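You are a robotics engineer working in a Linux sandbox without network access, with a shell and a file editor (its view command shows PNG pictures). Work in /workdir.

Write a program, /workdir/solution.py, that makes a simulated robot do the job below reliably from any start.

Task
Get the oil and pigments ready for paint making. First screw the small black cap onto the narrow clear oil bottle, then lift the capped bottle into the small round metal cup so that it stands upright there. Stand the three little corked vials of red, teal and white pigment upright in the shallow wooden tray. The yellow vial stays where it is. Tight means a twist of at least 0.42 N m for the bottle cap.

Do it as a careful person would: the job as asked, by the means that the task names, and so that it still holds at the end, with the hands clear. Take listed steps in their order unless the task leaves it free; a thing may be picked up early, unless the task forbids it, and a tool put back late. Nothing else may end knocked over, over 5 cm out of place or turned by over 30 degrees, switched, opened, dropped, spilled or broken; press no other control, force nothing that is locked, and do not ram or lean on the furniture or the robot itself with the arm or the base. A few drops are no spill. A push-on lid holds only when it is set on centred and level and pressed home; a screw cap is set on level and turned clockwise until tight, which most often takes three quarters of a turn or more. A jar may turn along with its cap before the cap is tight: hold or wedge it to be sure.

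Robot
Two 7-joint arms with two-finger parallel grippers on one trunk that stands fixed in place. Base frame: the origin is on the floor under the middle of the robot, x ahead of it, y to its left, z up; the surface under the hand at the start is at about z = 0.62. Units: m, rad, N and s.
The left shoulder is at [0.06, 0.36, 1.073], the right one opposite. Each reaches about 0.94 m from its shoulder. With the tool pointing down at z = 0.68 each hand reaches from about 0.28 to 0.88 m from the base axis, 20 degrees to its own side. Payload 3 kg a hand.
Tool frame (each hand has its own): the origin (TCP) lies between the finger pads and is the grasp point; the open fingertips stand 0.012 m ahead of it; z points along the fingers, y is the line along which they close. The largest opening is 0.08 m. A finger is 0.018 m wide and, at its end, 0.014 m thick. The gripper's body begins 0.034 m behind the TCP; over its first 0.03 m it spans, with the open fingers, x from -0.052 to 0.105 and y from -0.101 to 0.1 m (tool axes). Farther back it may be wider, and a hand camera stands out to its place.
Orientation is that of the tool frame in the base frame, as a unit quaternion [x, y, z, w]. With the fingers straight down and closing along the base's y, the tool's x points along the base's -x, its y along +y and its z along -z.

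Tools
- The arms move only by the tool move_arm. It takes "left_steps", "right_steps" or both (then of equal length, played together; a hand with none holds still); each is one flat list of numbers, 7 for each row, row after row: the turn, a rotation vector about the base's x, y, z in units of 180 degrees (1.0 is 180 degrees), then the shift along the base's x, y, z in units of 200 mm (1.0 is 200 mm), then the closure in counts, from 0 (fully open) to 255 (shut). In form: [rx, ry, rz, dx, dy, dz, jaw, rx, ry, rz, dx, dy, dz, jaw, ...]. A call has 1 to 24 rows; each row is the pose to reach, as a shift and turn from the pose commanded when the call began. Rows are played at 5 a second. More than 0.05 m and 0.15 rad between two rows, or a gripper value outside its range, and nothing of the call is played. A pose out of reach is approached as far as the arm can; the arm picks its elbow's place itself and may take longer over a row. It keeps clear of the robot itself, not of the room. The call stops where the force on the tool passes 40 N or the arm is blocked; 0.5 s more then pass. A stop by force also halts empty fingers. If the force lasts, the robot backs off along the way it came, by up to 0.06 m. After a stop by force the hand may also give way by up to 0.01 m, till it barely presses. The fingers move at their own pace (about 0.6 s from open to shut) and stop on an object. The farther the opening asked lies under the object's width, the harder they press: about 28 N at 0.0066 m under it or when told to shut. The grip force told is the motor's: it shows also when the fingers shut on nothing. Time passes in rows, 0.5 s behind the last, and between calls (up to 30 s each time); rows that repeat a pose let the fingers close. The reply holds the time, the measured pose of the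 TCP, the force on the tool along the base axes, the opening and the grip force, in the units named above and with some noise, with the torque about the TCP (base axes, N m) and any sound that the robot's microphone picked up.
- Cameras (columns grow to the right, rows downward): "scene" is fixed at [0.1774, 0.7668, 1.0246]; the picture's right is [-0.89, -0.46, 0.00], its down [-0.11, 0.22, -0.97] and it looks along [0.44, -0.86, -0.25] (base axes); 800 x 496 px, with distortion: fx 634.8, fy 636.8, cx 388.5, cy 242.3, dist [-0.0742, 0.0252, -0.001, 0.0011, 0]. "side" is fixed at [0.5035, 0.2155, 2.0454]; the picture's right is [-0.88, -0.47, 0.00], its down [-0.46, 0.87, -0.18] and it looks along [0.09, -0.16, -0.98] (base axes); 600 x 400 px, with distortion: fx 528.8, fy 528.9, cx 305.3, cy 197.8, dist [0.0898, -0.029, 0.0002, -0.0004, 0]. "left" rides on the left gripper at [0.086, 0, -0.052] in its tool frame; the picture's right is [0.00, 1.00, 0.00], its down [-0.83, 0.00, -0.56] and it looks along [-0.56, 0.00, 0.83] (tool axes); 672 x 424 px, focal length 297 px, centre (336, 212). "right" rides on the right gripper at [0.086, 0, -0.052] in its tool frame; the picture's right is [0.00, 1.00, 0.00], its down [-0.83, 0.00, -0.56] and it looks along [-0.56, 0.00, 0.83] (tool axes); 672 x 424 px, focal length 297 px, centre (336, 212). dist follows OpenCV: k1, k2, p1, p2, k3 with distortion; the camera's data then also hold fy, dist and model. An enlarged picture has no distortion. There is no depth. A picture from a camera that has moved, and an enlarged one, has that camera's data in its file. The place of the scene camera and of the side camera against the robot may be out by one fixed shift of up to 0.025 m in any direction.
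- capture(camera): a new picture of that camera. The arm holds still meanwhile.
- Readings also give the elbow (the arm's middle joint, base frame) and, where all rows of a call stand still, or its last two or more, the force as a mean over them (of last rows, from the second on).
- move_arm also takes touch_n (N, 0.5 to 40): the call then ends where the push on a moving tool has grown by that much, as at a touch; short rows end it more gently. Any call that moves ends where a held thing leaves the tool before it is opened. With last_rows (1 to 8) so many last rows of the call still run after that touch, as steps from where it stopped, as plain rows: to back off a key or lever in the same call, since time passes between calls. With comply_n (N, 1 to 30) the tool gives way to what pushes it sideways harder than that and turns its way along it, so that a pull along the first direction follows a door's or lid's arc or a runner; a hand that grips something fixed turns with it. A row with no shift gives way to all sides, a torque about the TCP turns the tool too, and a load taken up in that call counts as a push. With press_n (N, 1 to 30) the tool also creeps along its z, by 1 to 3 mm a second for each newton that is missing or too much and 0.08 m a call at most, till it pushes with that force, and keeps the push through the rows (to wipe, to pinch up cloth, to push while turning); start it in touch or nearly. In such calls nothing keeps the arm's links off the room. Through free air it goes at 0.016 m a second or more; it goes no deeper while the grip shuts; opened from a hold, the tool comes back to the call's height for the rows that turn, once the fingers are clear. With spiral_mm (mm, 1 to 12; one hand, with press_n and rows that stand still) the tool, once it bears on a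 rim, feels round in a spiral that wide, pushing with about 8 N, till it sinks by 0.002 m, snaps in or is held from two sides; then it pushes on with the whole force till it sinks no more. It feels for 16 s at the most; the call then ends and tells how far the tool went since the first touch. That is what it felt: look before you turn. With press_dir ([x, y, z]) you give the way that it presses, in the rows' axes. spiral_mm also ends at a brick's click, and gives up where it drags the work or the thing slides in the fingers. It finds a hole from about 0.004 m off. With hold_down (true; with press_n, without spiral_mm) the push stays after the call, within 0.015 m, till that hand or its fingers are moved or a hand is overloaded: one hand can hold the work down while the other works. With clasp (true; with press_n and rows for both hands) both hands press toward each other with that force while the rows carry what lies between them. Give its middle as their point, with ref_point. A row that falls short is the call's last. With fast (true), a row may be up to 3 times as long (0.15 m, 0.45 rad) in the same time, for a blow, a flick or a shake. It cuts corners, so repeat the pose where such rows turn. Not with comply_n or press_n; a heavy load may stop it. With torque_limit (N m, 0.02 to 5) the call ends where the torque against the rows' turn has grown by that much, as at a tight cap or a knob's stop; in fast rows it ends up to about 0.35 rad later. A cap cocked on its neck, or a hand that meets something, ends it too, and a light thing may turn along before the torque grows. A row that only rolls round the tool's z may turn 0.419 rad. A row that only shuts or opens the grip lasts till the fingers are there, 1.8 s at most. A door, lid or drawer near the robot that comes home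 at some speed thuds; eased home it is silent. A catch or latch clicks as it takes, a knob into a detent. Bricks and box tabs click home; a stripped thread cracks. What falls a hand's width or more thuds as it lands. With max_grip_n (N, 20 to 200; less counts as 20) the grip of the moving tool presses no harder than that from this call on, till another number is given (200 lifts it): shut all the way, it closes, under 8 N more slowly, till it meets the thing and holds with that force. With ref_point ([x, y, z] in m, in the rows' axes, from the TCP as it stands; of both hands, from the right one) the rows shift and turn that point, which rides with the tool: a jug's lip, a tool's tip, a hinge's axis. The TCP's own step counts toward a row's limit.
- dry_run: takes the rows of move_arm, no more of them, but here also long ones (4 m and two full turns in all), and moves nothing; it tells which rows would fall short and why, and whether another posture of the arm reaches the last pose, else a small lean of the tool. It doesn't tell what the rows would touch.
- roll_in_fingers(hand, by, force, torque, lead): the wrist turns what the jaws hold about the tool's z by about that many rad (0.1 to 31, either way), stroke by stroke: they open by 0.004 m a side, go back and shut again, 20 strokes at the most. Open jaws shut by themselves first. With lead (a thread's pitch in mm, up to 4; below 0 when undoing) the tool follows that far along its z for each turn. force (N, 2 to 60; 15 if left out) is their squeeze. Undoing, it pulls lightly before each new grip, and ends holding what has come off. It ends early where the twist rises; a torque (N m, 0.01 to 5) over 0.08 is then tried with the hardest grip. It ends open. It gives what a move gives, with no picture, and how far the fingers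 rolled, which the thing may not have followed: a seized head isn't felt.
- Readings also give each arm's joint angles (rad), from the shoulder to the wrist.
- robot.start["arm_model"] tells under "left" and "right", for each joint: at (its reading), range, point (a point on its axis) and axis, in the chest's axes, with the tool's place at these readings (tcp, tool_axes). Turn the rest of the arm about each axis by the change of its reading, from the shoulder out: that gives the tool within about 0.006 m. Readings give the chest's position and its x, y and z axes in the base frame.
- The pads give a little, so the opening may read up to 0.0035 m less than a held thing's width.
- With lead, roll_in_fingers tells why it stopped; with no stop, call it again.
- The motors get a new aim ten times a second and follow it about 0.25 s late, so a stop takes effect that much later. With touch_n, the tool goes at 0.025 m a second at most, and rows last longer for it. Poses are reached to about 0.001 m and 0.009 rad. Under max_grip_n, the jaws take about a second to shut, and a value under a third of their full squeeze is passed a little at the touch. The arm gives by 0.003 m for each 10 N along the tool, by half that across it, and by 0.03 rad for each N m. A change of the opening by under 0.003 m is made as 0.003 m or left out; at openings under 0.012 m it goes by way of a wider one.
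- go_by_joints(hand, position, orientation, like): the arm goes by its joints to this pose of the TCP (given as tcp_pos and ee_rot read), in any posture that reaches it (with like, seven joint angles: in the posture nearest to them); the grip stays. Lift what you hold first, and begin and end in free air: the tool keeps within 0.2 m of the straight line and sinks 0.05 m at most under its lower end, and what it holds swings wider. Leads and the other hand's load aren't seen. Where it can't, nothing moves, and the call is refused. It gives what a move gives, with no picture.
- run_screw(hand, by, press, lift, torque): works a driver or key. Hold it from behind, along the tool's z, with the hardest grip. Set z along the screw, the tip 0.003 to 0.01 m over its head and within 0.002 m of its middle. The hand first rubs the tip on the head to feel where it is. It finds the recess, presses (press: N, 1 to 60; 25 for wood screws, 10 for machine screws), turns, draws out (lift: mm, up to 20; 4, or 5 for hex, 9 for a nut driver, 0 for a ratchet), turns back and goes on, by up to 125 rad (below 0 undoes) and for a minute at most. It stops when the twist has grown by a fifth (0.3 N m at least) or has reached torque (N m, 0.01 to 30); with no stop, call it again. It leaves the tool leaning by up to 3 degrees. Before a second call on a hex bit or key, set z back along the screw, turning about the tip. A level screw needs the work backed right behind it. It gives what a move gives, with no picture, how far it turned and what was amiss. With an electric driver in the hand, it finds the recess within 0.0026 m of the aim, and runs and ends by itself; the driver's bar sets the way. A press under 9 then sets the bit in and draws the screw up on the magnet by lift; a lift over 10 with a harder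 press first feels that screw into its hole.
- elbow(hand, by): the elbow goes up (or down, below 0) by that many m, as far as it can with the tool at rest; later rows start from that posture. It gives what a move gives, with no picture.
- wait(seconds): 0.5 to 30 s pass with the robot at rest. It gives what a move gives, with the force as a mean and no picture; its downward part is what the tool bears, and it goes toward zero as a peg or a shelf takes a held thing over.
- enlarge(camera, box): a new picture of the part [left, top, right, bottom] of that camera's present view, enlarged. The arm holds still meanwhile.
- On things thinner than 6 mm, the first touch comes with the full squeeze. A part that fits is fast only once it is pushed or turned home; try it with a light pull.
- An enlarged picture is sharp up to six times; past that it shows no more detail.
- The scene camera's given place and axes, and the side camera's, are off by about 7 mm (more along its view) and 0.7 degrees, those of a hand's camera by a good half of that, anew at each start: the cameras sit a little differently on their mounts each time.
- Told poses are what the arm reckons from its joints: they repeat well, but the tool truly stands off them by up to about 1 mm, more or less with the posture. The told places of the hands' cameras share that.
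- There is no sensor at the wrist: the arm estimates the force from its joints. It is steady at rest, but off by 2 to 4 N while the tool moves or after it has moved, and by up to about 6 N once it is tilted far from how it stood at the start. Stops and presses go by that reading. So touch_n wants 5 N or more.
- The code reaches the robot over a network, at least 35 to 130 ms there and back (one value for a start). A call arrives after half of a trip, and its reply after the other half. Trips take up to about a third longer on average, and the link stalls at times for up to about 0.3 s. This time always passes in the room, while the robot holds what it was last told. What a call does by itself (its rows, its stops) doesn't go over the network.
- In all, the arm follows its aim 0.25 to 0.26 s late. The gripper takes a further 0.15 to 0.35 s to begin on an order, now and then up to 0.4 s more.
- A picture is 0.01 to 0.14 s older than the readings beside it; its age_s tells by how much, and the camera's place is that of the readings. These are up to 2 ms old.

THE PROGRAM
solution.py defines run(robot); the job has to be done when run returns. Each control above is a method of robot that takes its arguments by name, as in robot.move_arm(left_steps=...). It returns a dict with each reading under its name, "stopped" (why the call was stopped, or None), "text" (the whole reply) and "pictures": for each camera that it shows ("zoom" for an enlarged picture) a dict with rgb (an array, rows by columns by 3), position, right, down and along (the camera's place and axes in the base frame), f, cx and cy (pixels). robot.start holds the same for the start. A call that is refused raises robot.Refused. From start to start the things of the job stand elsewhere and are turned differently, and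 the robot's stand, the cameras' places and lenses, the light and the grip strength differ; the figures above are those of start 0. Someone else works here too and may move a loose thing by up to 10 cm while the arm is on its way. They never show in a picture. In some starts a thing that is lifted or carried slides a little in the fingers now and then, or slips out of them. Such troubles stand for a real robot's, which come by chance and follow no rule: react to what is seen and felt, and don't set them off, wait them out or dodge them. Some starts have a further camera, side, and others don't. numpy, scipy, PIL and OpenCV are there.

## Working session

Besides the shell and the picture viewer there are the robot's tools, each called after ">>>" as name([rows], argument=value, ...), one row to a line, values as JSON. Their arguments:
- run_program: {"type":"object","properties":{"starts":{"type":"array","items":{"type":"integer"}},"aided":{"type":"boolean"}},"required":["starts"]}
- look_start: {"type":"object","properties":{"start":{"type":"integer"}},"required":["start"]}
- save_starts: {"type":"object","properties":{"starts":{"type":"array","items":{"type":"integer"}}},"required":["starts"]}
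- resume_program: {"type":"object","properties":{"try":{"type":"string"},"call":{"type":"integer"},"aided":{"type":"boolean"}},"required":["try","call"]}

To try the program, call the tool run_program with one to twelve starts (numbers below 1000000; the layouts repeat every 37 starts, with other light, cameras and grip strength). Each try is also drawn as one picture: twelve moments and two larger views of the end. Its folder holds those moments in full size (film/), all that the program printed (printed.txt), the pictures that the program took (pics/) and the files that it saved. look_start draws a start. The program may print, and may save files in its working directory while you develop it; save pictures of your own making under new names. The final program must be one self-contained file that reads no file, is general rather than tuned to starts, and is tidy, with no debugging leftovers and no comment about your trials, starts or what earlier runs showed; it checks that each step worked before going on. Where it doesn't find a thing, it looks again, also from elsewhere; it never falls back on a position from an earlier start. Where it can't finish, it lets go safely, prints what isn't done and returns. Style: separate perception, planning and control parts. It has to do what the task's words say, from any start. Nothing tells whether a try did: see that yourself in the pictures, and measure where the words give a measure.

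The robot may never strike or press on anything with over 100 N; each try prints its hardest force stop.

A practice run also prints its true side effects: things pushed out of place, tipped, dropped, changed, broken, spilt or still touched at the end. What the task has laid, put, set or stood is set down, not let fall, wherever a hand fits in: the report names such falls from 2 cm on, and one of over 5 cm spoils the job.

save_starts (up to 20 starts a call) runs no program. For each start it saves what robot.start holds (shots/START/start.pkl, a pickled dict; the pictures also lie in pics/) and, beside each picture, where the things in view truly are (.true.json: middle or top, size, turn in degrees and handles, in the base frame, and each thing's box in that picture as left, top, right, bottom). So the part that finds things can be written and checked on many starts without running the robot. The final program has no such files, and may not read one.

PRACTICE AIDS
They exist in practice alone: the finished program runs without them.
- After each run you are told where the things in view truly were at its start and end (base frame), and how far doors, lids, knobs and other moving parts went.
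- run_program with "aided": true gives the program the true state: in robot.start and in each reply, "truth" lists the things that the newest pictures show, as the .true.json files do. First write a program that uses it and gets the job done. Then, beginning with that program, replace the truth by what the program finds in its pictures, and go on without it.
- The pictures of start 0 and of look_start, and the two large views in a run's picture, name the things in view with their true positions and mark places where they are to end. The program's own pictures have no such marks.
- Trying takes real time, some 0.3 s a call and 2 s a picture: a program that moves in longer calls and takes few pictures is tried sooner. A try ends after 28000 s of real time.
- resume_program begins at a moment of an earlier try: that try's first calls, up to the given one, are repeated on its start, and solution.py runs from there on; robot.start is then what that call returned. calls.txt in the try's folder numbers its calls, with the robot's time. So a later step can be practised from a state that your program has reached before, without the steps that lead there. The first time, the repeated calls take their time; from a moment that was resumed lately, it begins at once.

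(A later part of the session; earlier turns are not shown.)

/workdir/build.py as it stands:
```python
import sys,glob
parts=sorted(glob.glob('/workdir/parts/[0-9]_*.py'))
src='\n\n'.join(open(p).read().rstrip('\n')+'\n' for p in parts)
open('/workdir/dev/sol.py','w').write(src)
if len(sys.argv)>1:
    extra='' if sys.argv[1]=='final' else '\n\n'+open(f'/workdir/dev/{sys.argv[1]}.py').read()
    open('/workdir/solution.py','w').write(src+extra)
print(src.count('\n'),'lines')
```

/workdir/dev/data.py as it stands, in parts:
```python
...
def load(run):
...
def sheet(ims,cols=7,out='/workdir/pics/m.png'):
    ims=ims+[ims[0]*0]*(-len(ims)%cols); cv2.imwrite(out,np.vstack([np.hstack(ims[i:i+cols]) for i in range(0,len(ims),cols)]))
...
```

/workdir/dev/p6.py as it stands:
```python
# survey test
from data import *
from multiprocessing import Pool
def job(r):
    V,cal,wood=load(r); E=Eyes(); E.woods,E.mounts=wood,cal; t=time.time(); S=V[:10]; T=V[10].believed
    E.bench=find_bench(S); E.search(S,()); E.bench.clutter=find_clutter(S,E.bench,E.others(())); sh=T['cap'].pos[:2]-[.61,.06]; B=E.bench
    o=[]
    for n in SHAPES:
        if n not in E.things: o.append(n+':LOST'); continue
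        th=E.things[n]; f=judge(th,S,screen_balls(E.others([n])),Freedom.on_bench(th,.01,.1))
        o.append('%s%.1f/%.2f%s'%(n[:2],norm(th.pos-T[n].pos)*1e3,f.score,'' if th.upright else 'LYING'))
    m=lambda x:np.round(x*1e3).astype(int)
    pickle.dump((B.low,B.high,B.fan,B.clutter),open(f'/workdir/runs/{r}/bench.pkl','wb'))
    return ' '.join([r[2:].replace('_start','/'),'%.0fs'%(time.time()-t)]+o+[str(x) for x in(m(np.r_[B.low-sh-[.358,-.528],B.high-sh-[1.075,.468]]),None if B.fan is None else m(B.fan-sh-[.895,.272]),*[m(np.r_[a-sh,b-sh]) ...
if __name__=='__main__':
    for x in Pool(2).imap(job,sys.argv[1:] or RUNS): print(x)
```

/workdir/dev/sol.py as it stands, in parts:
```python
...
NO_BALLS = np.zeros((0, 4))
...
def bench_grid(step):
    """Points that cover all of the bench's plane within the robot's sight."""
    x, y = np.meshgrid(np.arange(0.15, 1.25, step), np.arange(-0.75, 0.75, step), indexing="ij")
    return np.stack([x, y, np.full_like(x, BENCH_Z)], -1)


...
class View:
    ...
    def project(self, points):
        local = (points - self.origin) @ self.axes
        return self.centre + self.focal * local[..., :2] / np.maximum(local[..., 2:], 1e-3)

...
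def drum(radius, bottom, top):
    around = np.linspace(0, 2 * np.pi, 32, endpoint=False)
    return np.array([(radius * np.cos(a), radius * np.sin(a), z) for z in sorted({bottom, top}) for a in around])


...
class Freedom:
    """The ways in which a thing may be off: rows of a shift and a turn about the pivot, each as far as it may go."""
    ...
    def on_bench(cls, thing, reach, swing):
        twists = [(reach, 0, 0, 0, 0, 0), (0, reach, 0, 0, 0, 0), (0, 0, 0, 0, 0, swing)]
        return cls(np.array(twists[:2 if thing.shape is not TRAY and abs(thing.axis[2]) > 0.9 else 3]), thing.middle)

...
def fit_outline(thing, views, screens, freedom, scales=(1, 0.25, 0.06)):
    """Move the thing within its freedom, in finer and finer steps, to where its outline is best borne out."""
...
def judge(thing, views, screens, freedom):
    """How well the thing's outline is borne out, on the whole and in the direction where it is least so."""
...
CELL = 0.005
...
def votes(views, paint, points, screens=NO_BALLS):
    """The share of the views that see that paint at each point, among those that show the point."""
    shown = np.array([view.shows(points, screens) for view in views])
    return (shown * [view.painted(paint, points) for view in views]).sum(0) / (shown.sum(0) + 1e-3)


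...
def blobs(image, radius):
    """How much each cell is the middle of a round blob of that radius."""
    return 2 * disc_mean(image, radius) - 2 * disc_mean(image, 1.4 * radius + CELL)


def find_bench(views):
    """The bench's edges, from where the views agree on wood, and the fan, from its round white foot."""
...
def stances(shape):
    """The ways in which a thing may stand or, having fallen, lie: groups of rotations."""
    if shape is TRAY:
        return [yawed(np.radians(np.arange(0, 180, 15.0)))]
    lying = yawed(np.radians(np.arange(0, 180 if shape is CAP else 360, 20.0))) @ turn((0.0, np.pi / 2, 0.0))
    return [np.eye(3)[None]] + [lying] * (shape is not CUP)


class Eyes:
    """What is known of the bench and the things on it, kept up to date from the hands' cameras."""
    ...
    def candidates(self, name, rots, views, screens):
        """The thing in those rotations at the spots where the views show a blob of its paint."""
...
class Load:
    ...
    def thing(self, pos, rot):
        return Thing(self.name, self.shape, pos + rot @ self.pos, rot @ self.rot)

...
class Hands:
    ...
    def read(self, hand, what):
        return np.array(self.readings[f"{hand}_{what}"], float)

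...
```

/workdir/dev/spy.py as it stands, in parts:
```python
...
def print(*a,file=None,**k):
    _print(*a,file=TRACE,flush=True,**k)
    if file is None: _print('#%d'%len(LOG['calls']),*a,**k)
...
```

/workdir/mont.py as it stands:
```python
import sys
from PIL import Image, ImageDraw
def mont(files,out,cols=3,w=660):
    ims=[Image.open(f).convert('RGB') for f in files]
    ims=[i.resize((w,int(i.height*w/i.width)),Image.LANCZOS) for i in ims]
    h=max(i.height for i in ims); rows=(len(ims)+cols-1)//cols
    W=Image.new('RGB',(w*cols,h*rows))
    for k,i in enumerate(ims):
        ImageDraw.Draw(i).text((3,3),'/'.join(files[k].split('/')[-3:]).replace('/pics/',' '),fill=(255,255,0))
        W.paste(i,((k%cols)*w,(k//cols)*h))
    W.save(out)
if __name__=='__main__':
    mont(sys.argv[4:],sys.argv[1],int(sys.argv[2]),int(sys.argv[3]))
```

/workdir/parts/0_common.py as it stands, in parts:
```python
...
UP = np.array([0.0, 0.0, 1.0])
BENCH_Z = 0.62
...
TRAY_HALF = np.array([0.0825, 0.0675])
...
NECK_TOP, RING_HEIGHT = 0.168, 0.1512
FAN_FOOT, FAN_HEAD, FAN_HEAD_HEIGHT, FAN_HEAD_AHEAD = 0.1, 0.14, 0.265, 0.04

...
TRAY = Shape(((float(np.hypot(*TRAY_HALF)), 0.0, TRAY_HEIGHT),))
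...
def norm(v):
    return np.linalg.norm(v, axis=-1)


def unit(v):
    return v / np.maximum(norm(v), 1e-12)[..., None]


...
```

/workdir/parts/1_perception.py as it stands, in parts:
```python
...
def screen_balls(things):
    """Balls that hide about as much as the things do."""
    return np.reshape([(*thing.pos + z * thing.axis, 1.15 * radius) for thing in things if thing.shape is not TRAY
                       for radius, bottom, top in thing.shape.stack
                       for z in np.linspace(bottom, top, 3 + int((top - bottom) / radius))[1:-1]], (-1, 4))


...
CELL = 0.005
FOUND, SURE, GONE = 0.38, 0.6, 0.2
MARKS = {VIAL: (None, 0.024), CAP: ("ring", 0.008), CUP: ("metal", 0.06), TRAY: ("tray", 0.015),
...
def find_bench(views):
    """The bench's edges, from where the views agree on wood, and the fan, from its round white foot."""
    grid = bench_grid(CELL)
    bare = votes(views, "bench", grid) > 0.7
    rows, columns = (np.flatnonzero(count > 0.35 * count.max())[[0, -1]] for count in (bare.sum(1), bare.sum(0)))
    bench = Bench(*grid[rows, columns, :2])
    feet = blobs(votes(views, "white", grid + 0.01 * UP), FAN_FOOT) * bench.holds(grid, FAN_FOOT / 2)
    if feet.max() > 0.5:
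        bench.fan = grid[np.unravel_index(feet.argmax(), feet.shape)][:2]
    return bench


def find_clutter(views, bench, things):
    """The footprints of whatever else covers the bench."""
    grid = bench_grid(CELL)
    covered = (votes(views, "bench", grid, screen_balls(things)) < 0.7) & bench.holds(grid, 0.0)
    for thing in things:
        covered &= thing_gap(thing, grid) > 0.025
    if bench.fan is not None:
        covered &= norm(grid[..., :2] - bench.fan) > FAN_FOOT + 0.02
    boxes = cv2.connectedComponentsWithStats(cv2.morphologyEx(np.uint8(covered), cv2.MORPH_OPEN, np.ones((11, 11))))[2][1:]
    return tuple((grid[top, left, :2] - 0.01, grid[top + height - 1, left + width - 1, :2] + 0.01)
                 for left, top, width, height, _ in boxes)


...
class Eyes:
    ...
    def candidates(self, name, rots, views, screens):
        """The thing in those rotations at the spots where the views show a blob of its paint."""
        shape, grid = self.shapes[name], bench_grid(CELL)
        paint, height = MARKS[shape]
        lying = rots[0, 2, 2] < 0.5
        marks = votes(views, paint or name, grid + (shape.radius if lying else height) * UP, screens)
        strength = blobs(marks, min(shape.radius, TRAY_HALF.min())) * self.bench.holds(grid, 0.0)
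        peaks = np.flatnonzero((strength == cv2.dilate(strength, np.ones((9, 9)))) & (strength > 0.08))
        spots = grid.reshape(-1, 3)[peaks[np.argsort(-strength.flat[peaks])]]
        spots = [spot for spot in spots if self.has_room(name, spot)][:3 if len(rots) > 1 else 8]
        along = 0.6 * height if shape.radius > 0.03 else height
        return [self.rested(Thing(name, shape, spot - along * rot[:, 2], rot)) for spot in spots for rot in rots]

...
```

```bash
cd /workdir && python3 build.py && cat > dev/p7.py <<'EOF'
from data import *
r=sys.argv[1]
V,cal,wood=load(r); E=Eyes(); E.woods,E.mounts=wood,cal; S=V[:10]; T=V[10].believed
E.bench=find_bench(S)
tr=T['tray']; print(tr.pos,np.degrees(np.arctan2(tr.rot[1,0],tr.rot[0,0])))
f=judge(tr,S,NO_BALLS,Freedom.on_bench(tr,.01,.1)); print(f.score,f.shown)
C=E.candidates('tray',stances(TRAY)[0],S,NO_BALLS)
print([c.pos for c in C[::12]])
for c in C[:12]:
    f=fit_outline(c,S,NO_BALLS,Freedom.on_bench(c,.02,.2),(1,)); print(f.thing.pos,np.degrees(np.arctan2(f.thing.rot[1,0],f.thing.rot[0,0])).round(),round(f.score,2),round(f.shown,1))
g=bench_grid(CELL); m=votes(S,'tray',g+0.015*UP); b=blobs(m,TRAY_HALF.min())
cv2.imwrite('/workdir/pics/m.png',cv2.resize(np.hstack([m,b.clip(0,1)])[::-1,::-1]*255,None,fx=2,fy=2))
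EOF
export OMP_NUM_THREADS=1 OPENBLAS_NUM_THREADS=1; cd dev; python3 p7.py 012_start0; python3 p7.py 012_start4
```

```text
1719 lines
[ 0.89 -0.09  0.62] 92.0
0.6744271379547646 8.6375
[array([ 0.92, -0.06,  0.62]), array([ 0.87, -0.05,  0.62]), array([ 0.87, -0.12,  0.62])]
[ 0.91 -0.07  0.62] 2.0 0.43 8.6
[ 0.92 -0.07  0.62] 17.0 0.26 8.5
[ 0.92 -0.06  0.62] 30.0 0.26 8.4
[ 0.92 -0.06  0.62] 45.0 0.23 8.4
[ 0.92 -0.06  0.62] 60.0 0.21 8.4
[ 0.91 -0.06  0.62] 73.0 0.2 8.4
[ 0.92 -0.06  0.62] 90.0 0.15 8.3
[ 0.92 -0.07  0.62] 107.0 0.22 8.4
[ 0.91 -0.07  0.62] 120.0 0.27 8.4
[ 0.92 -0.06  0.62] 135.0 0.25 8.3
[ 0.92 -0.06  0.62] 150.0 0.26 8.3
[ 0.92 -0.06  0.62] 163.0 0.23 8.6
[ 0.56 -0.1   0.62] 1.0
0.6393501225247781 9.375
[array([ 0.53, -0.11,  0.62]), array([ 0.61, -0.11,  0.62]), array([ 0.86, -0.45,  0.62])]
[ 0.53 -0.1   0.62] 0.0 0.1 9.1
[ 0.53 -0.11  0.62] 13.0 0.11 9.1
[ 0.53 -0.11  0.62] 30.0 0.14 9.0
[ 0.54 -0.11  0.62] 45.0 0.17 9.0
[ 0.54 -0.11  0.62] 60.0 0.19 9.0
[ 0.53 -0.11  0.62] 77.0 0.19 9.0
[ 0.54 -0.12  0.62] 90.0 0.38 9.1
[ 0.53 -0.11  0.62] 107.0 0.14 9.1
[ 0.53 -0.11  0.62] 120.0 0.14 9.1
[ 0.53 -0.11  0.62] 137.0 0.18 9.0
[ 0.54 -0.11  0.62] 152.0 0.18 9.1
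[ 0.53 -0.11  0.62] 168.0 0.1 9.0[ WARN:0@3.703] global loadsave.cpp:1063 imwrite_ Unsupported depth image for selected encoder is fallbacked to CV_8U.
[ WARN:0@3.618] global loadsave.cpp:1063 imwrite_ Unsupported depth image for selected encoder is fallbacked to CV_8U.
```

View /workdir/pics/m.png

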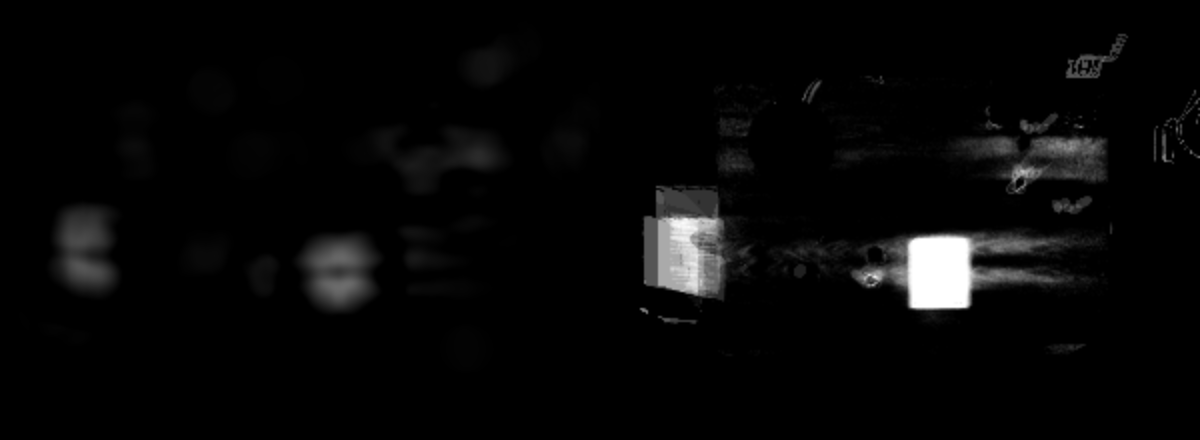

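```bash
cd /workdir && sed -i 's/min(shape.radius, TRAY_HALF.min())/min(shape.radius, TRAY_HALF.max())/' parts/1_perception.py && python3 build.py && export OMP_NUM_THREADS=1 OPENBLAS_NUM_THREADS=1 && cd dev && python3 p6.py
```

```text
1719 lines
1/17 19s tr2.6/0.70 cu2.4/0.83 bo1.5/0.70 re1.3/0.76 te1.5/0.82 ye1.0/0.80 wh1.5/0.79 ca0.9/0.99 [ 2  3 -5  2] [-15  -7] [ 945 -525 1080 -230]
1/22 24s tr1.0/0.68 cu0.3/0.80 bo0.4/0.52 re1.1/0.68 te0.5/0.69 ye0.4/0.79 wh0.7/0.83 ca0.5/1.00 [ 2 -2 -5 -3] [-15  -7] [ 950 -520 1080 -225]
1/3 18s tr0.3/0.60 cu0.8/0.80 bo1.0/0.63 re0.6/0.70 te0.3/0.53 ye0.9/0.79 wh1.0/0.77 ca0.8/1.00 [  2   3 -10  -3] [-15  -7] [ 945 -500 1075 -225] [ 950  330 1045  415]
1/6 18s tr0.6/0.69 cu0.9/0.80 bo0.3/0.59 re0.3/0.76 te0.7/0.69 ye0.7/0.79 wh0.5/0.81 ca0.6/0.99 [2 3 0 2] [-15  -7] [ 950 -495 1085 -225]
2/0 19s tr0.5/0.67 cu1.0/0.84 bo0.3/0.67 re1.0/0.75 te1.1/0.74 ye0.9/0.79 wh0.3/0.80 ca0.4/1.00 [ 2  3 -5  2] [-15  -7] [ 950 -520 1080 -240]
2/1 19s tr2.7/0.69 cu1.6/0.76 bo1.8/0.69 re0.9/0.78 te0.9/0.73 ye2.6/0.81 wh1.9/0.65 ca1.4/1.00 [   2   -2 -115   -3] [-15  -7]
2/10 15s tr1.0/0.67 cu0.4/0.86 bo0.9/0.67 re1.5/0.79 te1.4/0.78 ye0.7/0.81 wh2.2/0.85 ca0.7/0.97 [ 2  3  0 -3] [-15  -7] [ 950 -515 1085 -235] [1000  385 1070  465]
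2/11 15s tr0.3/0.71 cu0.0/0.82 bo0.3/0.66 re0.2/0.79 te0.6/0.70 ye0.6/0.80 wh0.4/0.82 ca0.4/0.99 [ 2 -2  0  2] [-15  -7] [ 950 -515 1085 -220]
2/12 11s tr0.7/0.69 cu0.7/0.84 bo0.9/0.71 re0.5/0.75 te1.7/0.76 ye0.8/0.78 wh0.3/0.81 ca0.0/0.99 [ 2 -2 -5  2] [-15  -7] [ 950 -470 1080 -230]
2/13 21s tr1.0/0.69 cu1.0/0.87 bo0.1/0.63 re0.5/0.73 te0.9/0.69 ye1.1/0.77 wh0.8/0.70 ca0.2/0.99 [ 2 -2 -5  2] [-15  -7] [ 950 -475 1080 -240]
2/2 19s tr0.4/0.74 cu0.9/0.80 bo0.4/0.64 re0.4/0.73 te0.7/0.59 ye0.5/0.77 wh0.7/0.81 ca0.3/1.00 [ 2  3 -5  2] [-15  -7] [ 945 -510 1080 -205]
2/4 10s tr1.0/0.64 cu0.9/0.84 bo0.2/0.71 re0.6/0.75 te1.6/0.80 ye1.2/0.78 wh1.1/0.82 ca0.4/1.00 [ 2 -2  0 -3] [-15  -7] [ 945 -480 1085 -235]
2/5 17s tr0.8/0.67 cu0.8/0.80 bo0.8/0.63 re0.5/0.73 te0.6/0.69 ye0.9/0.76 wh0.4/0.74 ca0.3/0.99 [ 2 -2  0  2] [-15  -7] [ 960 -525 1085 -215]
2/7 18s tr0.4/0.71 cu0.4/0.83 bo0.5/0.66 re0.3/0.72 te1.5/0.70 ye0.7/0.77 wh1.1/0.79 ca0.3/1.00 [ 2 -2 -5  2] [-15  -7] [ 950 -500 1080 -230]
2/8 19s tr1.0/0.70 cu0.3/0.81 bo0.4/0.64 re1.1/0.77 te0.6/0.68 ye0.3/0.79 wh0.4/0.76 ca0.4/1.00 [ 2  3 -5  2] [-15  -7] [ 950 -515 1080 -215]
2/9 15s tr0.2/0.64 cu0.7/0.79 bo0.5/0.72 re0.6/0.86 te1.4/0.69 ye0.8/0.81 wh0.5/0.80 ca0.2/1.00 [ 2  3 -5 -3] [-15  -7] [ 950 -515 1080 -215]
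```

```bash
cd /workdir && cat > dev/p8.py <<'EOF'
from data import *
ims=[]
for r in ['012_start1','011_start3','012_start10','012_start5']:
    V,cal,wood=load(r); S=V[:10]; g=bench_grid(CELL); m=votes(S,'bench',g)
    ims.append(cv2.cvtColor(np.uint8(cv2.resize(m[::-1,::-1]*255,None,fx=2,fy=2).clip(0,255)),cv2.COLOR_GRAY2BGR))
    bare=m>0.7; print((bare.sum(1)/bare.sum(1).max())[150:200:2].round(2))
sheet(ims,2)
# fan overlay
ims=[]
for r in ['012_start0','012_start4']:
    V,cal,wood=load(r); lo,hi,fan,cl=pickle.load(open(f'/workdir/runs/{r}/bench.pkl','rb'))
    for v in (V[0],V[3],V[5]):
        im=v.rgb[:,:,::-1].copy()
        for p in v.project(drum(FAN_FOOT,0,0.02)+np.r_[fan,BENCH_Z]): cv2.circle(im,tuple(p.round().astype(int)),1,(0,0,255),-1)
        c=np.r_[fan-FAN_HEAD_AHEAD*unit(fan),BENCH_Z+FAN_HEAD_HEIGHT]; d=unit(c-v.origin); a=unit(np.cross(d,UP)); b=np.cross(d,a); D=norm(c-v.origin)
        rr=FAN_HEAD*np.sqrt(max(1-(FAN_HEAD/D)**2,0)); cc=c-d*FAN_HEAD**2/D
        for t in np.linspace(0,6.28,80):
            p=v.project(cc+rr*(np.cos(t)*a+np.sin(t)*b)); cv2.circle(im,tuple(p.round().clip(-1e4,1e4).astype(int)),1,(0,255,0),-1)
        ims.append(cv2.resize(im,None,fx=.75,fy=.75))
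sheet(ims,3,'/workdir/pics/m2.png')
EOF
export OMP_NUM_THREADS=1 OPENBLAS_NUM_THREADS=1; cd dev; python3 p8.py
```

```text
[0.29 0.28 0.29 0.23 0.33 0.33 0.34 0.32 0.02 0.01 0.04 0.03 0.   0.   0.01 0.   0.   0.   0.01 0.01 0.01 0.02 0.02 0.03 0.03]
[0.58 0.4  0.32 0.34 0.33 0.39 0.45 0.48 0.5  0.5  0.47 0.44 0.33 0.   0.   0.   0.   0.   0.01 0.01 0.01 0.01 0.01 0.   0.  ]
[0.67 0.75 0.75 0.75 0.76 0.73 0.59 0.57 0.47 0.48 0.48 0.5  0.52 0.51 0.48 0.5  0.49 0.43 0.   0.   0.01 0.03 0.03 0.03 0.03]
[0.73 0.68 0.66 0.64 0.63 0.63 0.63 0.63 0.65 0.69 0.7  0.75 0.6  0.53 0.54 0.56 0.59 0.62 0.62 0.63 0.65 0.67 0.56 0.06 0.07]
```

View /workdir/pics/m.png

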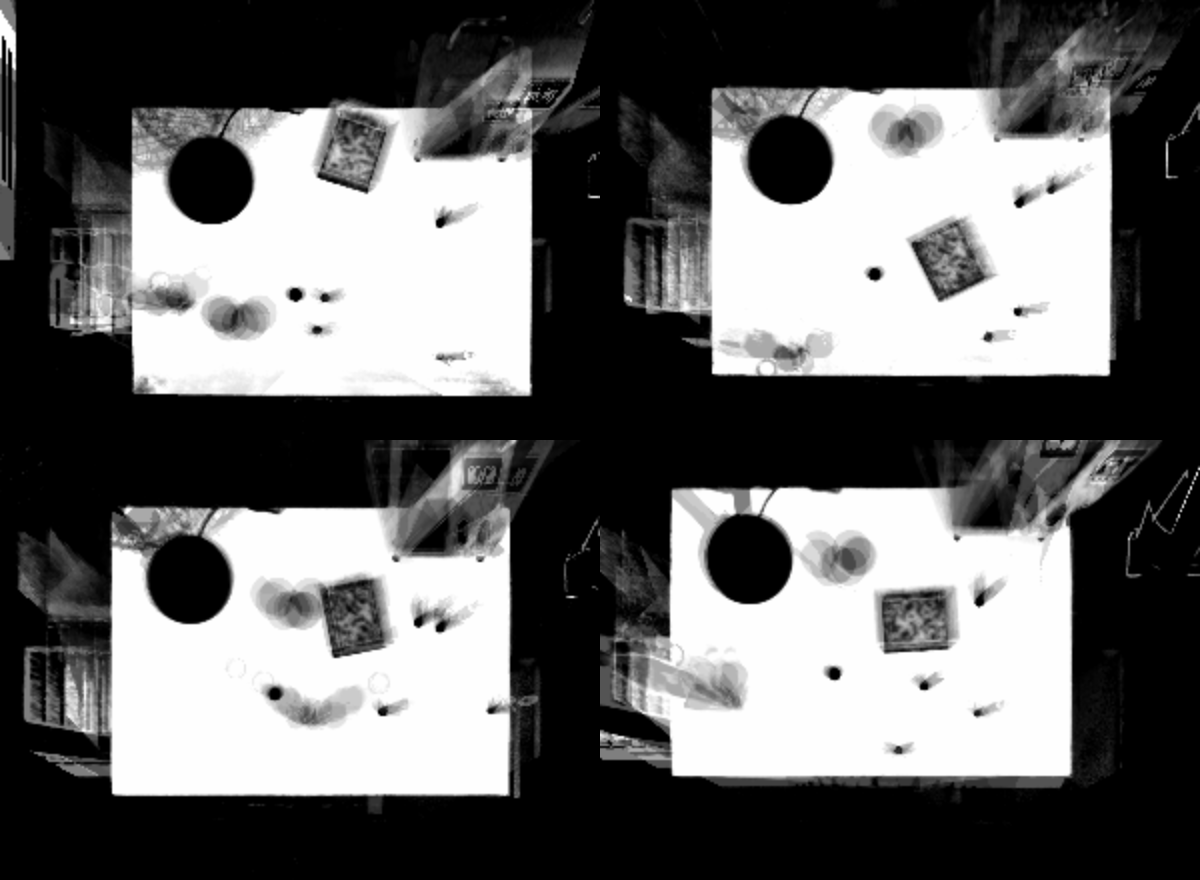

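View /workdir/pics/m2.png

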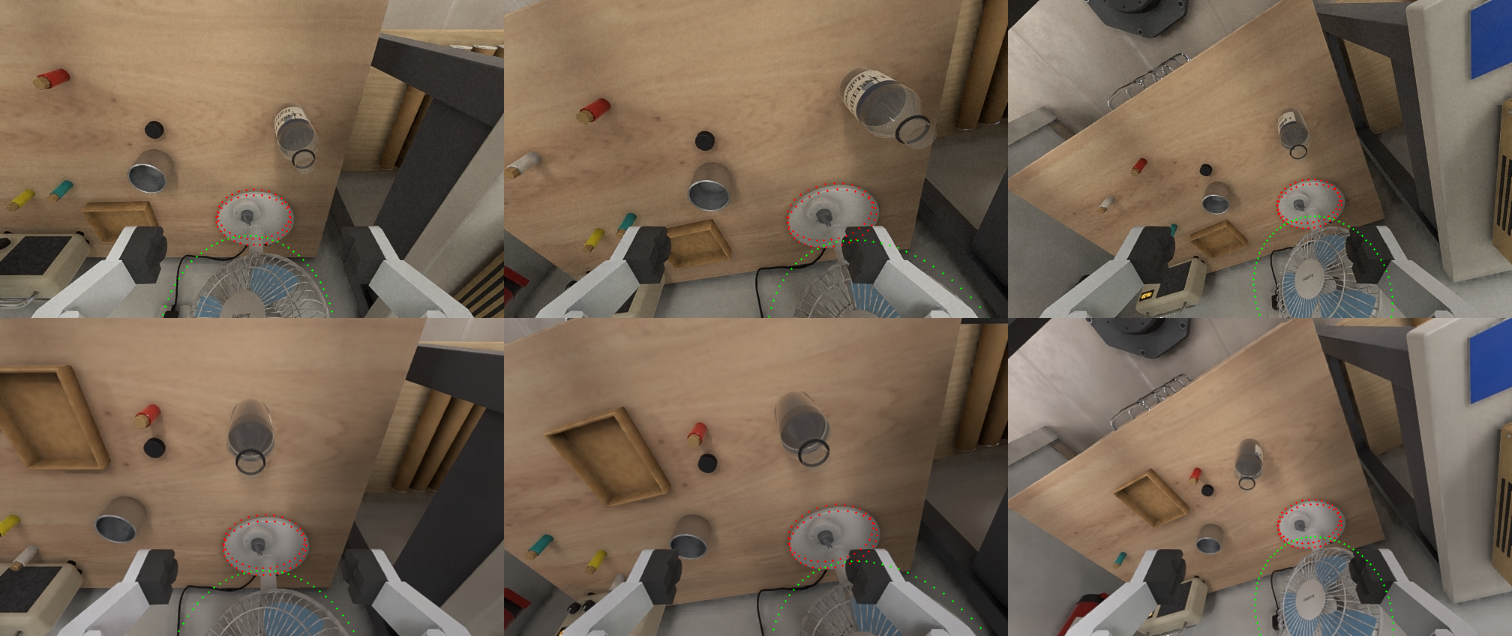

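```bash
cd /workdir && python3 - <<'EOF'
import re
p='parts/1_perception.py'; s=open(p).read()
s=s.replace("""    rows, columns = (np.flatnonzero(count > 0.35 * count.max())[[0, -1]] for count in (bare.sum(1), bare.sum(0)))
""","""    rows, columns = (np.flatnonzero(count > share * count.max())[[0, -1]]
                     for count, share in ((bare.sum(1), 0.15), (bare.sum(0), 0.35)))
""")
s=s.replace("""votes(views, "bench", grid, screen_balls(things)) < 0.7""","""votes(views, "bench", grid + 0.022 * UP, screen_balls(things)) < 0.7""")
s=s.replace("FOUND, SURE, GONE = 0.38, 0.6, 0.2","FOUND, GONE = 0.38, 0.2")
open(p,'w').write(s)
p='parts/0_common.py'; s=open(p).read()
s=s.replace("0.1, 0.14, 0.265, 0.04","0.1, 0.14, 0.265, 0.025")
open(p,'w').write(s)
EOF
python3 build.py; export OMP_NUM_THREADS=1 OPENBLAS_NUM_THREADS=1; cd dev; python3 p6.py | cut -d'[' -f2- ; cat calls.py; python3 calls.py 012_start1 92 104
```

```text
1720 lines
 2  3 -5  2] [-15  -7] [ 925 -495 1080 -230]
 2 -2 -5 -3] [-15  -7] [ 925 -510 1080 -220]
 2  3 -5 -3] [-15  -7] [ 925 -495 1080 -225] [ 975  315 1080  385] [ 990  385 1080  475]
2 3 0 2] [-15  -7] [ 930 -490 1085 -225] [ 995  380 1085  480]
2 3 0 2] [-15  -7] [ 925 -490 1085 -235] [ 995  240 1085  345] [ 995  375 1085  480]
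 2 -2  0 -3] [-15  -7] [ 875 -165 1050  -15] [ 925 -485 1085 -240] [ 965  295 1085  475] [ 990  185 1085  305]
 2  3  0 -3] [-15  -7] [ 925 -500 1085 -230] [ 955  305 1085  445]
 2 -2  0  2] [-15  -7] [ 925 -505 1085 -215] [1010  290 1085  370] [1015  410 1085  480]
 2 -2  0  2] [-15  -7] [ 925 -475 1085 -225] [1000  270 1085  340] [1010  330 1085  460]
 2 -2  0  2] [-15  -7] [ 925 -445 1085 -235] [ 990  385 1085  480] [1000  245 1085  340]
2 3 0 2] [-15  -7] [ 925 -505 1085 -200] [ 990  275 1085  415]
 2 -2  0 -3] [-15  -7] [ 925 -460 1085 -215] [ 965  325 1085  440] [1015  245 1085  315]
 2 -2  0  2] [-15  -7] [ 930 -485 1085 -215] [ 940 -540 1020 -450]
 2 -2  0  2] [-15  -7] [ 925 -500 1085 -230]
2 3 0 2] [-15  -7] [ 925 -490 1085 -220]
 2  3  0 -3] [-15  -7] [ 925 -505 1085 -220]
import pickle,sys,glob,numpy as np
np.set_printoptions(precision=4,suppress=True,linewidth=220)
L=pickle.load(open(glob.glob(f'/workdir/runs/{sys.argv[1]}/log.pkl')[0],'rb')); t0=0
a,b=int(sys.argv[2]),int(sys.argv[3])
for k,(n,kw,o) in enumerate(L['calls'],1):
    if a<=k<=b:
        h='left' if 'left_steps' in kw else 'right' if 'right_steps' in kw else kw.get('hand') or kw.get('camera') or h
        if n=='capture': print(k,'capture',h); continue
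        r=np.array(kw.get(h+'_steps',[0]*7)).reshape(-1,7)
        print(k,'%.1fs'%(o['t']-t0),n[:4],h[0],len(r),'d',(r[-1,3:6]*200).round(1),'j%d'%r[-1,6],{x:y for x,y in kw.items() if not x.endswith('steps') and x not in('hand','position','like','orientation')} or '','p',o[h+'_tcp_pos'],'F',o[h+'_force'],'T',o[h+'_ft_torque'],'op',o[h+'_opening'],*(['other Tz',o[('left' if h=='right' else 'right')+'_ft_torque'][2]] if len(sys.argv)>4 else []),(o['stopped'] or '')[:75])
    t0=o.get('t',t0)
92 capture left
93 1.8s move l 6 d [-72.7  77.6   0. ] j255  p [0.4509, 0.1348, 0.8638] F [-1.2, -1.9, -3.1] T [0.09, -0.17, -0.01] op 0.0329 
94 capture left
95 3.2s move l 13 d [ -0.1  -0.  -62.2] j255 {'touch_n': 7} p [0.4514, 0.1342, 0.8022] F [-1.1, -1.2, -1.9] T [0.0, -0.31, 0.02] op 0.0329 
96 2.5s move l 12 d [  0.   0. -17.] j255 {'touch_n': 5} p [0.4506, 0.1339, 0.792] F [-0.5, -0.3, -1.7] T [-0.16, -0.08, 0.09] op 0.0329 stopped in row 10 (left hand): the force on the tool changed by as much as 
97 0.9s move l 1 d [0. 0. 0.] j111  p [0.4509, 0.1339, 0.7919] F [-0.2, -0.2, 0.4] T [-0.15, -0.15, 0.09] op 0.0448 
98 1.6s move l 5 d [ 0.3  0.1 74.8] j111  p [0.4516, 0.1339, 0.8656] F [-0.4, -0.3, -2.4] T [-0.01, 0.0, -0.08] op 0.0448 
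99 capture left
100 10.9s go_b l 1 d [0 0 0] j0  p [0.451, 0.1338, 0.9345] F [-0.3, -0.2, -3.1] T [-0.17, -0.14, 0.05] op 0.0448 
101 1.6s go_b l 1 d [0 0 0] j0  p [0.4193, 0.3403, 1.0795] F [-1.2, -0.5, -1.8] T [-0.01, -0.18, 0.01] op 0.0448 
102 2.7s go_b r 1 d [0 0 0] j0  p [0.5036, -0.0624, 0.8829] F [-1.3, 0.1, -1.9] T [-0.21, 0.04, 0.0] op 0.0735 
103 1.3s go_b r 1 d [0 0 0] j0  p [0.504, -0.0628, 0.7332] F [-1.0, 0.3, -1.1] T [-0.15, 0.17, 0.16] op 0.0735 
104 capture right
```

```bash
cd /workdir && export OMP_NUM_THREADS=1 OPENBLAS_NUM_THREADS=1; (cd dev; python3 p6.py 012_start1); cat dev/bot.py | head -40; cat > solution.py <<'EOF'
import numpy as np, cv2
def run(robot):
    n=[0]
    def mv(d,jaw,rows=1,**k):
        r=[[0,0,0,*(np.array(d)*(i+1)/rows/0.2),jaw] for i in range(rows)]
        o=robot.move_arm(left_steps=np.ravel(r).tolist(),**k); print(d,jaw,o['left_tcp_pos'],o['left_force'],o['left_opening'],o['left_gripper_force'],o['stopped']); return o
    def cap():
        o=robot.capture(camera='left'); cv2.imwrite('e%d.png'%n[0],o['pictures']['left']['rgb'][:,:,::-1]); n[0]+=1
        print('   ',[(t['name'][:8],t['centre'],t['tilt']) for t in o['truth'] if 'bottle' in t['name'] or 'cup' in t['name']])
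    cap(); mv([0,0,0],111); cap(); mv([0,0,0.012],111,2); cap(); mv([0,0,0],0); cap(); mv([0,0,0.02],0,3); cap(); mv([0,0,0.04],0,3); cap()
EOF
```

```text
2/1 19s tray:LOST cu1.6/0.76 bo1.8/0.69 re0.9/0.78 te0.9/0.73 ye2.6/0.81 wh1.9/0.65 ca1.4/1.00 [ 2 -2  0 -3] [-15  -7] [ 875 -165 1050  -15] [ 925 -485 1085 -240] [ 965  295 1085  475] [ 990  185 1085  305]
import numpy as np
from scipy.spatial.transform import Rotation as Rot
class Bot:
    def __init__(s,robot):
        s.r=robot; s.last=robot.start; s.jaw={'left':0,'right':0}
        s.cmd={h:s.pose(h) for h in('left','right')}
    def pose(s,h): return np.array(s.last[h+'_tcp_pos']),Rot.from_quat(s.last[h+'_ee_rot']).as_matrix()
    def q(s,h): return np.array(s.last[h+'_joint angles'])
    def rows(s,h,p,R,step=0.04,ast=0.12,jaw=None):
        p0,R0=s.cmd[h]; rv=Rot.from_matrix(R@R0.T).as_rotvec(); d=np.array(p)-p0
        n=max(1,int(np.ceil(max(np.linalg.norm(d)/step,np.linalg.norm(rv)/ast))))
        return rv,d,n
    def move(s,h,p,R=None,step=0.04,ast=0.12,jaw=None,log=None,chunk=24,**kw):
        if R is None: R=s.cmd[h][1]
        if jaw is not None: s.jaw[h]=jaw
        rv,d,n=s.rows(h,p,R,step,ast); done=0
        while done<n:
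            k=min(chunk,n-done); rows=[]
            for i in range(1,k+1): rows+=list(rv*i/n/np.pi)+list(d*i/n/0.2)+[s.jaw[h]]
            s.last=s.r.move_arm(**{h+'_steps':[float(x) for x in rows]},**kw); done+=k
            p0,R0=s.cmd[h]; s.cmd[h]=(p0+d*k/n,Rot.from_rotvec(rv*k/n).as_matrix()@R0)
            if log is not None: log.append((h,s.q(h),s.pose(h),s.cmd[h]))
            if s.last['stopped']:
                print('stopped',s.last['stopped']); s.cmd[h]=s.pose(h); break
        return s.last
    def goj(s,h,p,R,like=None):
        kw={} if like is None else {'like':[float(x) for x in like]}
        s.last=s.r.go_by_joints(hand=h,position=[float(x) for x in p],orientation=[float(x) for x in Rot.from_matrix(R).as_quat()],**kw)
        s.cmd[h]=(np.array(p,float),R); return s.last
    def dry(s,h,p,R):
        rv,d,n=s.rows(h,p,R)
        return s.r.dry_run(**{h+'_steps':[float(x) for x in list(rv/np.pi)+list(d/0.2)+[0]]})['text']
    def show(s,h,tag=''):
        L=s.last; print(tag,h,'t',L['t'],'p',L[h+'_tcp_pos'],'F',L[h+'_force'],'T',L[h+'_ft_torque'],'op',L[h+'_opening'],'gf',L[h+'_gripper_force'],'q',L[h+'_joint angles'],L['stopped'] or '',
            [l for l in L['text'].split('\n') if not l.startswith(('left_','right_','chest','t:'))] or '')
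    def brief(s,h,tag=''):
        L=s.last; print(tag,h[0],'t',L['t'],'p',L[h+'_tcp_pos'],'F',L[h+'_force'],'T',L[h+'_ft_torque'],'op',L[h+'_opening'],'gf',L[h+'_gripper_force'],'q7',L[h+'_joint angles'][6],
            [l for l in L['text'].split('\n') if not l.startswith(('left_','right_','chest','t:','hardest','stops so','left joints','right joints'))] or '')
```

>>> resume_program(try="012_start1", call=96, aided=true)

```text
start 1: the program ran to its end; ended at 186 s after 11 calls; force stops 0; side effects: oil bottle/cap is still touched; picture: runs/013_start1/film.png
truly, at the start (base frame, m): linseed oil bottle middle [0.499, 0.283, 0.704], turned -112.0 degrees; medium cup middle [0.451, 0.134, 0.65], turned -15.0 degrees; pigment vial middle [0.503, -0.064, 0.648], turned 42.0 degrees; vial tray middle [0.86, -0.13, 0.635], turned 162.0 degrees; pigment vial middle [0.423, -0.044, 0.648], turned -85.0 degrees; pigment vial middle [0.36, -0.35, 0.648], turned 39.0 degrees; desk fan vanes middle [0.755, 0.207, 0.885], turned to 0.0 degrees (shut 0.0, open 180.0); desk fan middle [0.795, 0.222, 0.819], turned -70.0 degrees; blue paint swatch middle [0.393, 0.56, 0.852], turned -90.0 degrees; desk fan speed dial middle [0.729, 0.198, 0.667], turned to 0.0 degrees (shut 0.0, open 120.0); light box dimmer dial middle [0.466, 0.62, 0.895], turned to 0.0 degrees (shut 0.0, open 120.0); bottle cap middle [0.51, 0.01, 0.628], turned 0.0 degrees
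truly, at the end (base frame, m): linseed oil bottle middle [0.439, 0.115, 0.784], turned -145.0 degrees; medium cup middle [0.44, 0.118, 0.65], turned -12.0 degrees; pigment vial middle [0.503, -0.064, 0.648], turned 42.0 degrees; vial tray middle [0.86, -0.13, 0.635], turned 162.0 degrees; pigment vial middle [0.423, -0.044, 0.648], turned -85.0 degrees; pigment vial middle [0.36, -0.35, 0.648], turned 39.0 degrees; bottle cap middle [0.439, 0.114, 0.863], turned 124.0 degrees; desk fan vanes middle [0.755, 0.207, 0.885], turned to 0.0 degrees (shut 0.0, open 180.0); desk fan speed dial middle [0.729, 0.198, 0.667], turned to 0.0 degrees (shut 0.0, open 120.0); desk fan middle [0.795, 0.222, 0.819], turned -70.0 degrees; top plan chest drawer middle [0.549, -0.08, 0.532], slid to 0.0 (shut 0.0, open 0.613); blue paint swatch middle [0.393, 0.56, 0.852], turned -90.0 degrees
truly, parts that move: desk fan vanes turns from 0 (shut) to 180 (open) degrees: 0 at the start, 0 to 0 on the way, 0 at the end; desk fan speed dial turns from 0 (shut) to 120 (open) degrees: 0 at the start, 0 to 0 on the way, 0 at the end; light box dimmer dial turns from 0 (shut) to 120 (open) degrees: 0 at the start, 0 to 0 on the way, 0 at the end; top plan chest drawer slides from 0 (shut) to 613 (open) mm: 0 at the start, 0 to 0 on the way, 0 at the end; second plan chest drawer slides from 0 (shut) to 613 (open) mm: 0 at the start, 0 to 0 on the way, 0 at the end; third plan chest drawer slides from 0 (shut) to 613 (open) mm: 0 at the start, 0 to 0 on the way, 0 at the end
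    [('linseed ', [0.45, 0.134, 0.712], 0), ('medium c', [0.451, 0.134, 0.65], 0), ('bottle c', [0.45, 0.134, 0.792], 0)]
[0, 0, 0] 111 [0.4509, 0.1339, 0.7918] [-0.2, -0.1, 0.5] 0.0448 0.1 None
    [('linseed ', [0.448, 0.13, 0.712], 1), ('medium c', [0.451, 0.134, 0.65], 0), ('bottle c', [0.448, 0.129, 0.792], 1)]
[0, 0, 0.012] 111 [0.4504, 0.1345, 0.8026] [-0.5, 0.0, -0.9] 0.0448 0.0 None
    [('linseed ', [0.447, 0.13, 0.723], 1), ('medium c', [0.45, 0.133, 0.65], 0), ('bottle c', [0.447, 0.13, 0.803], 1)]
[0, 0, 0] 0 [0.4504, 0.1346, 0.8028] [-1.0, 0.0, -1.1] 0.0798 0.2 None
    [('linseed ', [0.438, 0.115, 0.723], 1), ('medium c', [0.44, 0.118, 0.65], 0), ('bottle c', [0.438, 0.115, 0.803], 1)]
[0, 0, 0.02] 0 [0.4504, 0.1344, 0.8226] [-0.4, 0.6, -2.3] 0.0798 0.0 None
    [('linseed ', [0.439, 0.115, 0.743], 0), ('medium c', [0.44, 0.118, 0.65], 0), ('bottle c', [0.439, 0.115, 0.823], 0)]
[0, 0, 0.04] 0 [0.4507, 0.1341, 0.8634] [-0.3, -0.8, -2.1] 0.0798 0.1 None
    [('linseed ', [0.439, 0.115, 0.784], 0), ('medium c', [0.44, 0.118, 0.65], 0), ('bottle c', [0.439, 0.114, 0.863], 0)]
```

```bash
cd /workdir && (cd dev; python3 calls.py 012_start1 78 93); python3 mont.py pics/m.png 3 500 runs/013_start1/e0.png runs/013_start1/e3.png runs/013_start1/e5.png; cat > solution.py <<'EOF'
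import numpy as np, cv2
def run(robot):
    n=[0]
    def mv(d,jaw,rows=1,rv=(0,0,0),**k):
        r=[[*(np.array(rv)*(i+1)/rows/np.pi),*(np.array(d)*(i+1)/rows/0.2),jaw] for i in range(rows)]
        o=robot.move_arm(left_steps=np.ravel(r).tolist(),**k); print(d,rv,jaw,o['left_tcp_pos'],o['left_force'],o['left_opening'],o['left_gripper_force'],o['stopped']); return o
    def cap():
        o=robot.capture(camera='left')
        print('   ',o['t'],[(t['name'][:8],t['centre'],t['tilt']) for t in o['truth'] if 'bottle' in t['name'] or 'cup' in t['name']])
    mv([0,0,0],111); cap()
    for k in range(3): robot.wait(seconds=4); cap()
    mv([0,0,0],255); cap(); mv([0,0,0],111); cap()
    mv([0,0,-0.004],111,4,touch_n=6); cap()
    mv([0,0,0.012],111,2); cap()
EOF
```

```text
78 1.1s move r 1 d [0. 0. 0.] j21  p [0.629, -0.0604, 0.6881] F [3.1, 2.0, -0.9] T [0.07, 0.01, 0.07] op 0.0735 
79 1.4s move r 4 d [ -9.6 -54.2   0. ] j21  p [0.6194, -0.1152, 0.6885] F [1.1, 4.2, -1.0] T [-0.03, -0.02, -0.23] op 0.0735 
80 1.9s move r 7 d [-0. -0. 90.] j21  p [0.6195, -0.1151, 0.7784] F [2.0, 1.5, -1.5] T [0.06, 0.04, -0.42] op 0.0735 
81 3.1s go_b r 1 d [0 0 0] j0  p [0.5095, -0.1909, 0.9579] F [1.8, 1.8, -3.4] T [-0.06, 0.12, -0.08] op 0.0735 
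82 2.0s go_b r 1 d [0 0 0] j0  p [0.4196, -0.34, 1.08] F [-0.5, 2.3, -0.9] T [-0.28, -0.08, -0.12] op 0.0735 
83 2.6s go_b l 1 d [0 0 0] j0  p [0.5774, 0.1755, 1.0611] F [-1.4, 0.1, 1.3] T [-0.28, -0.14, 0.02] op 0.0434 
84 1.7s go_b l 1 d [0 0 0] j0  p [0.6296, -0.0566, 0.9292] F [0.3, -0.4, 0.7] T [-0.02, 0.13, -0.03] op 0.0434 
85 1.1s go_b l 1 d [0 0 0] j0  p [0.63, -0.0566, 0.8592] F [-0.7, -0.7, 0.8] T [-0.11, -0.19, 0.01] op 0.0434 
86 capture left
87 4.3s move l 13 d [  0.  -0. -75.] j82 {'touch_n': 10} p [0.6304, -0.0571, 0.7843] F [-1.6, 0.3, 0.4] T [-0.33, -0.11, 0.06] op 0.0536 
88 capture left
89 1.8s move l 1 d [0. 0. 0.] j255  p [0.6301, -0.0573, 0.7841] F [-2.1, 0.3, 0.6] T [-0.37, -0.18, 0.08] op 0.0329 
90 2.2s move l 6 d [ 0.  0. 80.] j255  p [0.6299, -0.0562, 0.8639] F [-1.5, -0.9, -1.8] T [-0.04, -0.22, 0.06] op 0.0329 
91 2.1s move l 8 d [-106.3  113.4    0. ] j255  p [0.5238, 0.0567, 0.8641] F [-0.8, -0.6, -2.6] T [0.04, -0.16, 0.08] op 0.0329 
92 capture left
93 1.8s move l 6 d [-72.7  77.6   0. ] j255  p [0.4509, 0.1348, 0.8638] F [-1.2, -1.9, -3.1] T [0.09, -0.17, -0.01] op 0.0329 
```

>>> resume_program(try="012_start1", call=96, aided=true)

```text
start 1: the program crashed; ended at 182 s after 2 calls; force stops 0; side effects: oil bottle/cap is still touched; picture: runs/014_start1/film.png
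truly, at the start (base frame, m): linseed oil bottle middle [0.499, 0.283, 0.704], turned -112.0 degrees; medium cup middle [0.451, 0.134, 0.65], turned -15.0 degrees; pigment vial middle [0.503, -0.064, 0.648], turned 42.0 degrees; vial tray middle [0.86, -0.13, 0.635], turned 162.0 degrees; pigment vial middle [0.423, -0.044, 0.648], turned -85.0 degrees; pigment vial middle [0.36, -0.35, 0.648], turned 39.0 degrees; desk fan vanes middle [0.755, 0.207, 0.885], turned to 0.0 degrees (shut 0.0, open 180.0); desk fan middle [0.795, 0.222, 0.819], turned -70.0 degrees; blue paint swatch middle [0.393, 0.56, 0.852], turned -90.0 degrees; desk fan speed dial middle [0.729, 0.198, 0.667], turned to 0.0 degrees (shut 0.0, open 120.0); light box dimmer dial middle [0.466, 0.62, 0.895], turned to 0.0 degrees (shut 0.0, open 120.0); bottle cap middle [0.51, 0.01, 0.628], turned 0.0 degrees
truly, at the end (base frame, m): linseed oil bottle middle [0.448, 0.13, 0.712], turned -145.0 degrees; medium cup middle [0.451, 0.134, 0.65], turned -15.0 degrees; pigment vial middle [0.503, -0.064, 0.648], turned 42.0 degrees; vial tray middle [0.86, -0.13, 0.635], turned 162.0 degrees; pigment vial middle [0.423, -0.044, 0.648], turned -85.0 degrees; pigment vial middle [0.36, -0.35, 0.648], turned 39.0 degrees; bottle cap middle [0.448, 0.129, 0.792], turned 124.0 degrees; desk fan speed dial middle [0.729, 0.198, 0.667], turned to 0.0 degrees (shut 0.0, open 120.0); desk fan vanes middle [0.755, 0.207, 0.885], turned to 0.0 degrees (shut 0.0, open 180.0); top plan chest drawer middle [0.549, -0.08, 0.532], slid to 0.0 (shut 0.0, open 0.613); desk fan middle [0.795, 0.222, 0.819], turned -70.0 degrees; second plan chest drawer middle [0.549, -0.08, 0.431], slid to 0.0 (shut 0.0, open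 0.613); blue paint swatch middle [0.393, 0.56, 0.852], turned -90.0 degrees
truly, parts that move: desk fan vanes turns from 0 (shut) to 180 (open) degrees: 0 at the start, 0 to 0 on the way, 0 at the end; desk fan speed dial turns from 0 (shut) to 120 (open) degrees: 0 at the start, 0 to 0 on the way, 0 at the end; light box dimmer dial turns from 0 (shut) to 120 (open) degrees: 0 at the start, 0 to 0 on the way, 0 at the end; top plan chest drawer slides from 0 (shut) to 613 (open) mm: 0 at the start, 0 to 0 on the way, 0 at the end; second plan chest drawer slides from 0 (shut) to 613 (open) mm: 0 at the start, 0 to 0 on the way, 0 at the end
[0, 0, 0] (0, 0, 0) 111 [0.4509, 0.1339, 0.7918] [-0.3, -0.2, 0.4] 0.0448 0.1 None
Traceback (most recent call last):
  File "solution.py", line 10, in run
    mv([0,0,0],111); cap()
                     ~~~^^
  File "solution.py", line 9, in cap
    print('   ',o['t'],[(t['name'][:8],t['centre'],t['tilt']) for t in o['truth'] if 'bottle' in t['name'] or 'cup' in t['name']])
                ~^^^^^
KeyError: 't'
```

View /workdir/pics/m.png

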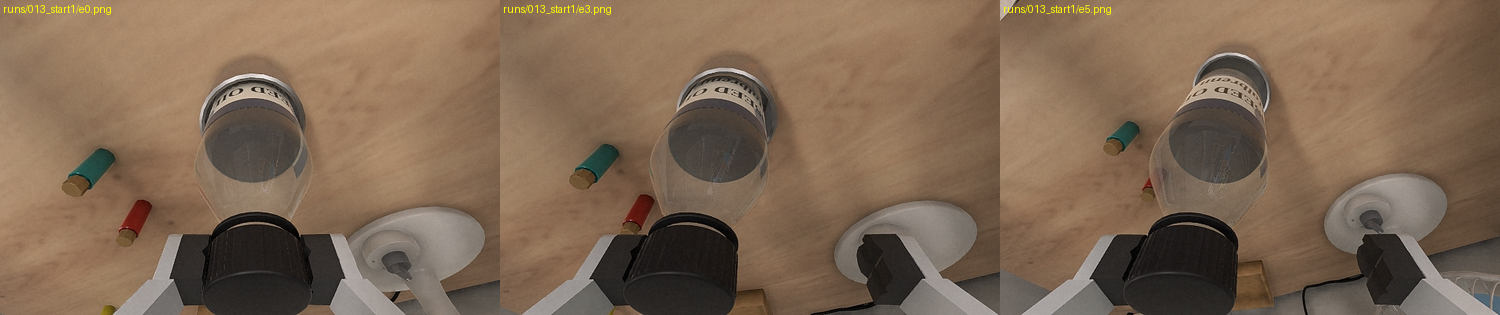

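```bash
cd /workdir && sed -i "s/print('   ',o\['t'\],/print('   ',/" solution.py
```

```text
(no output)
```

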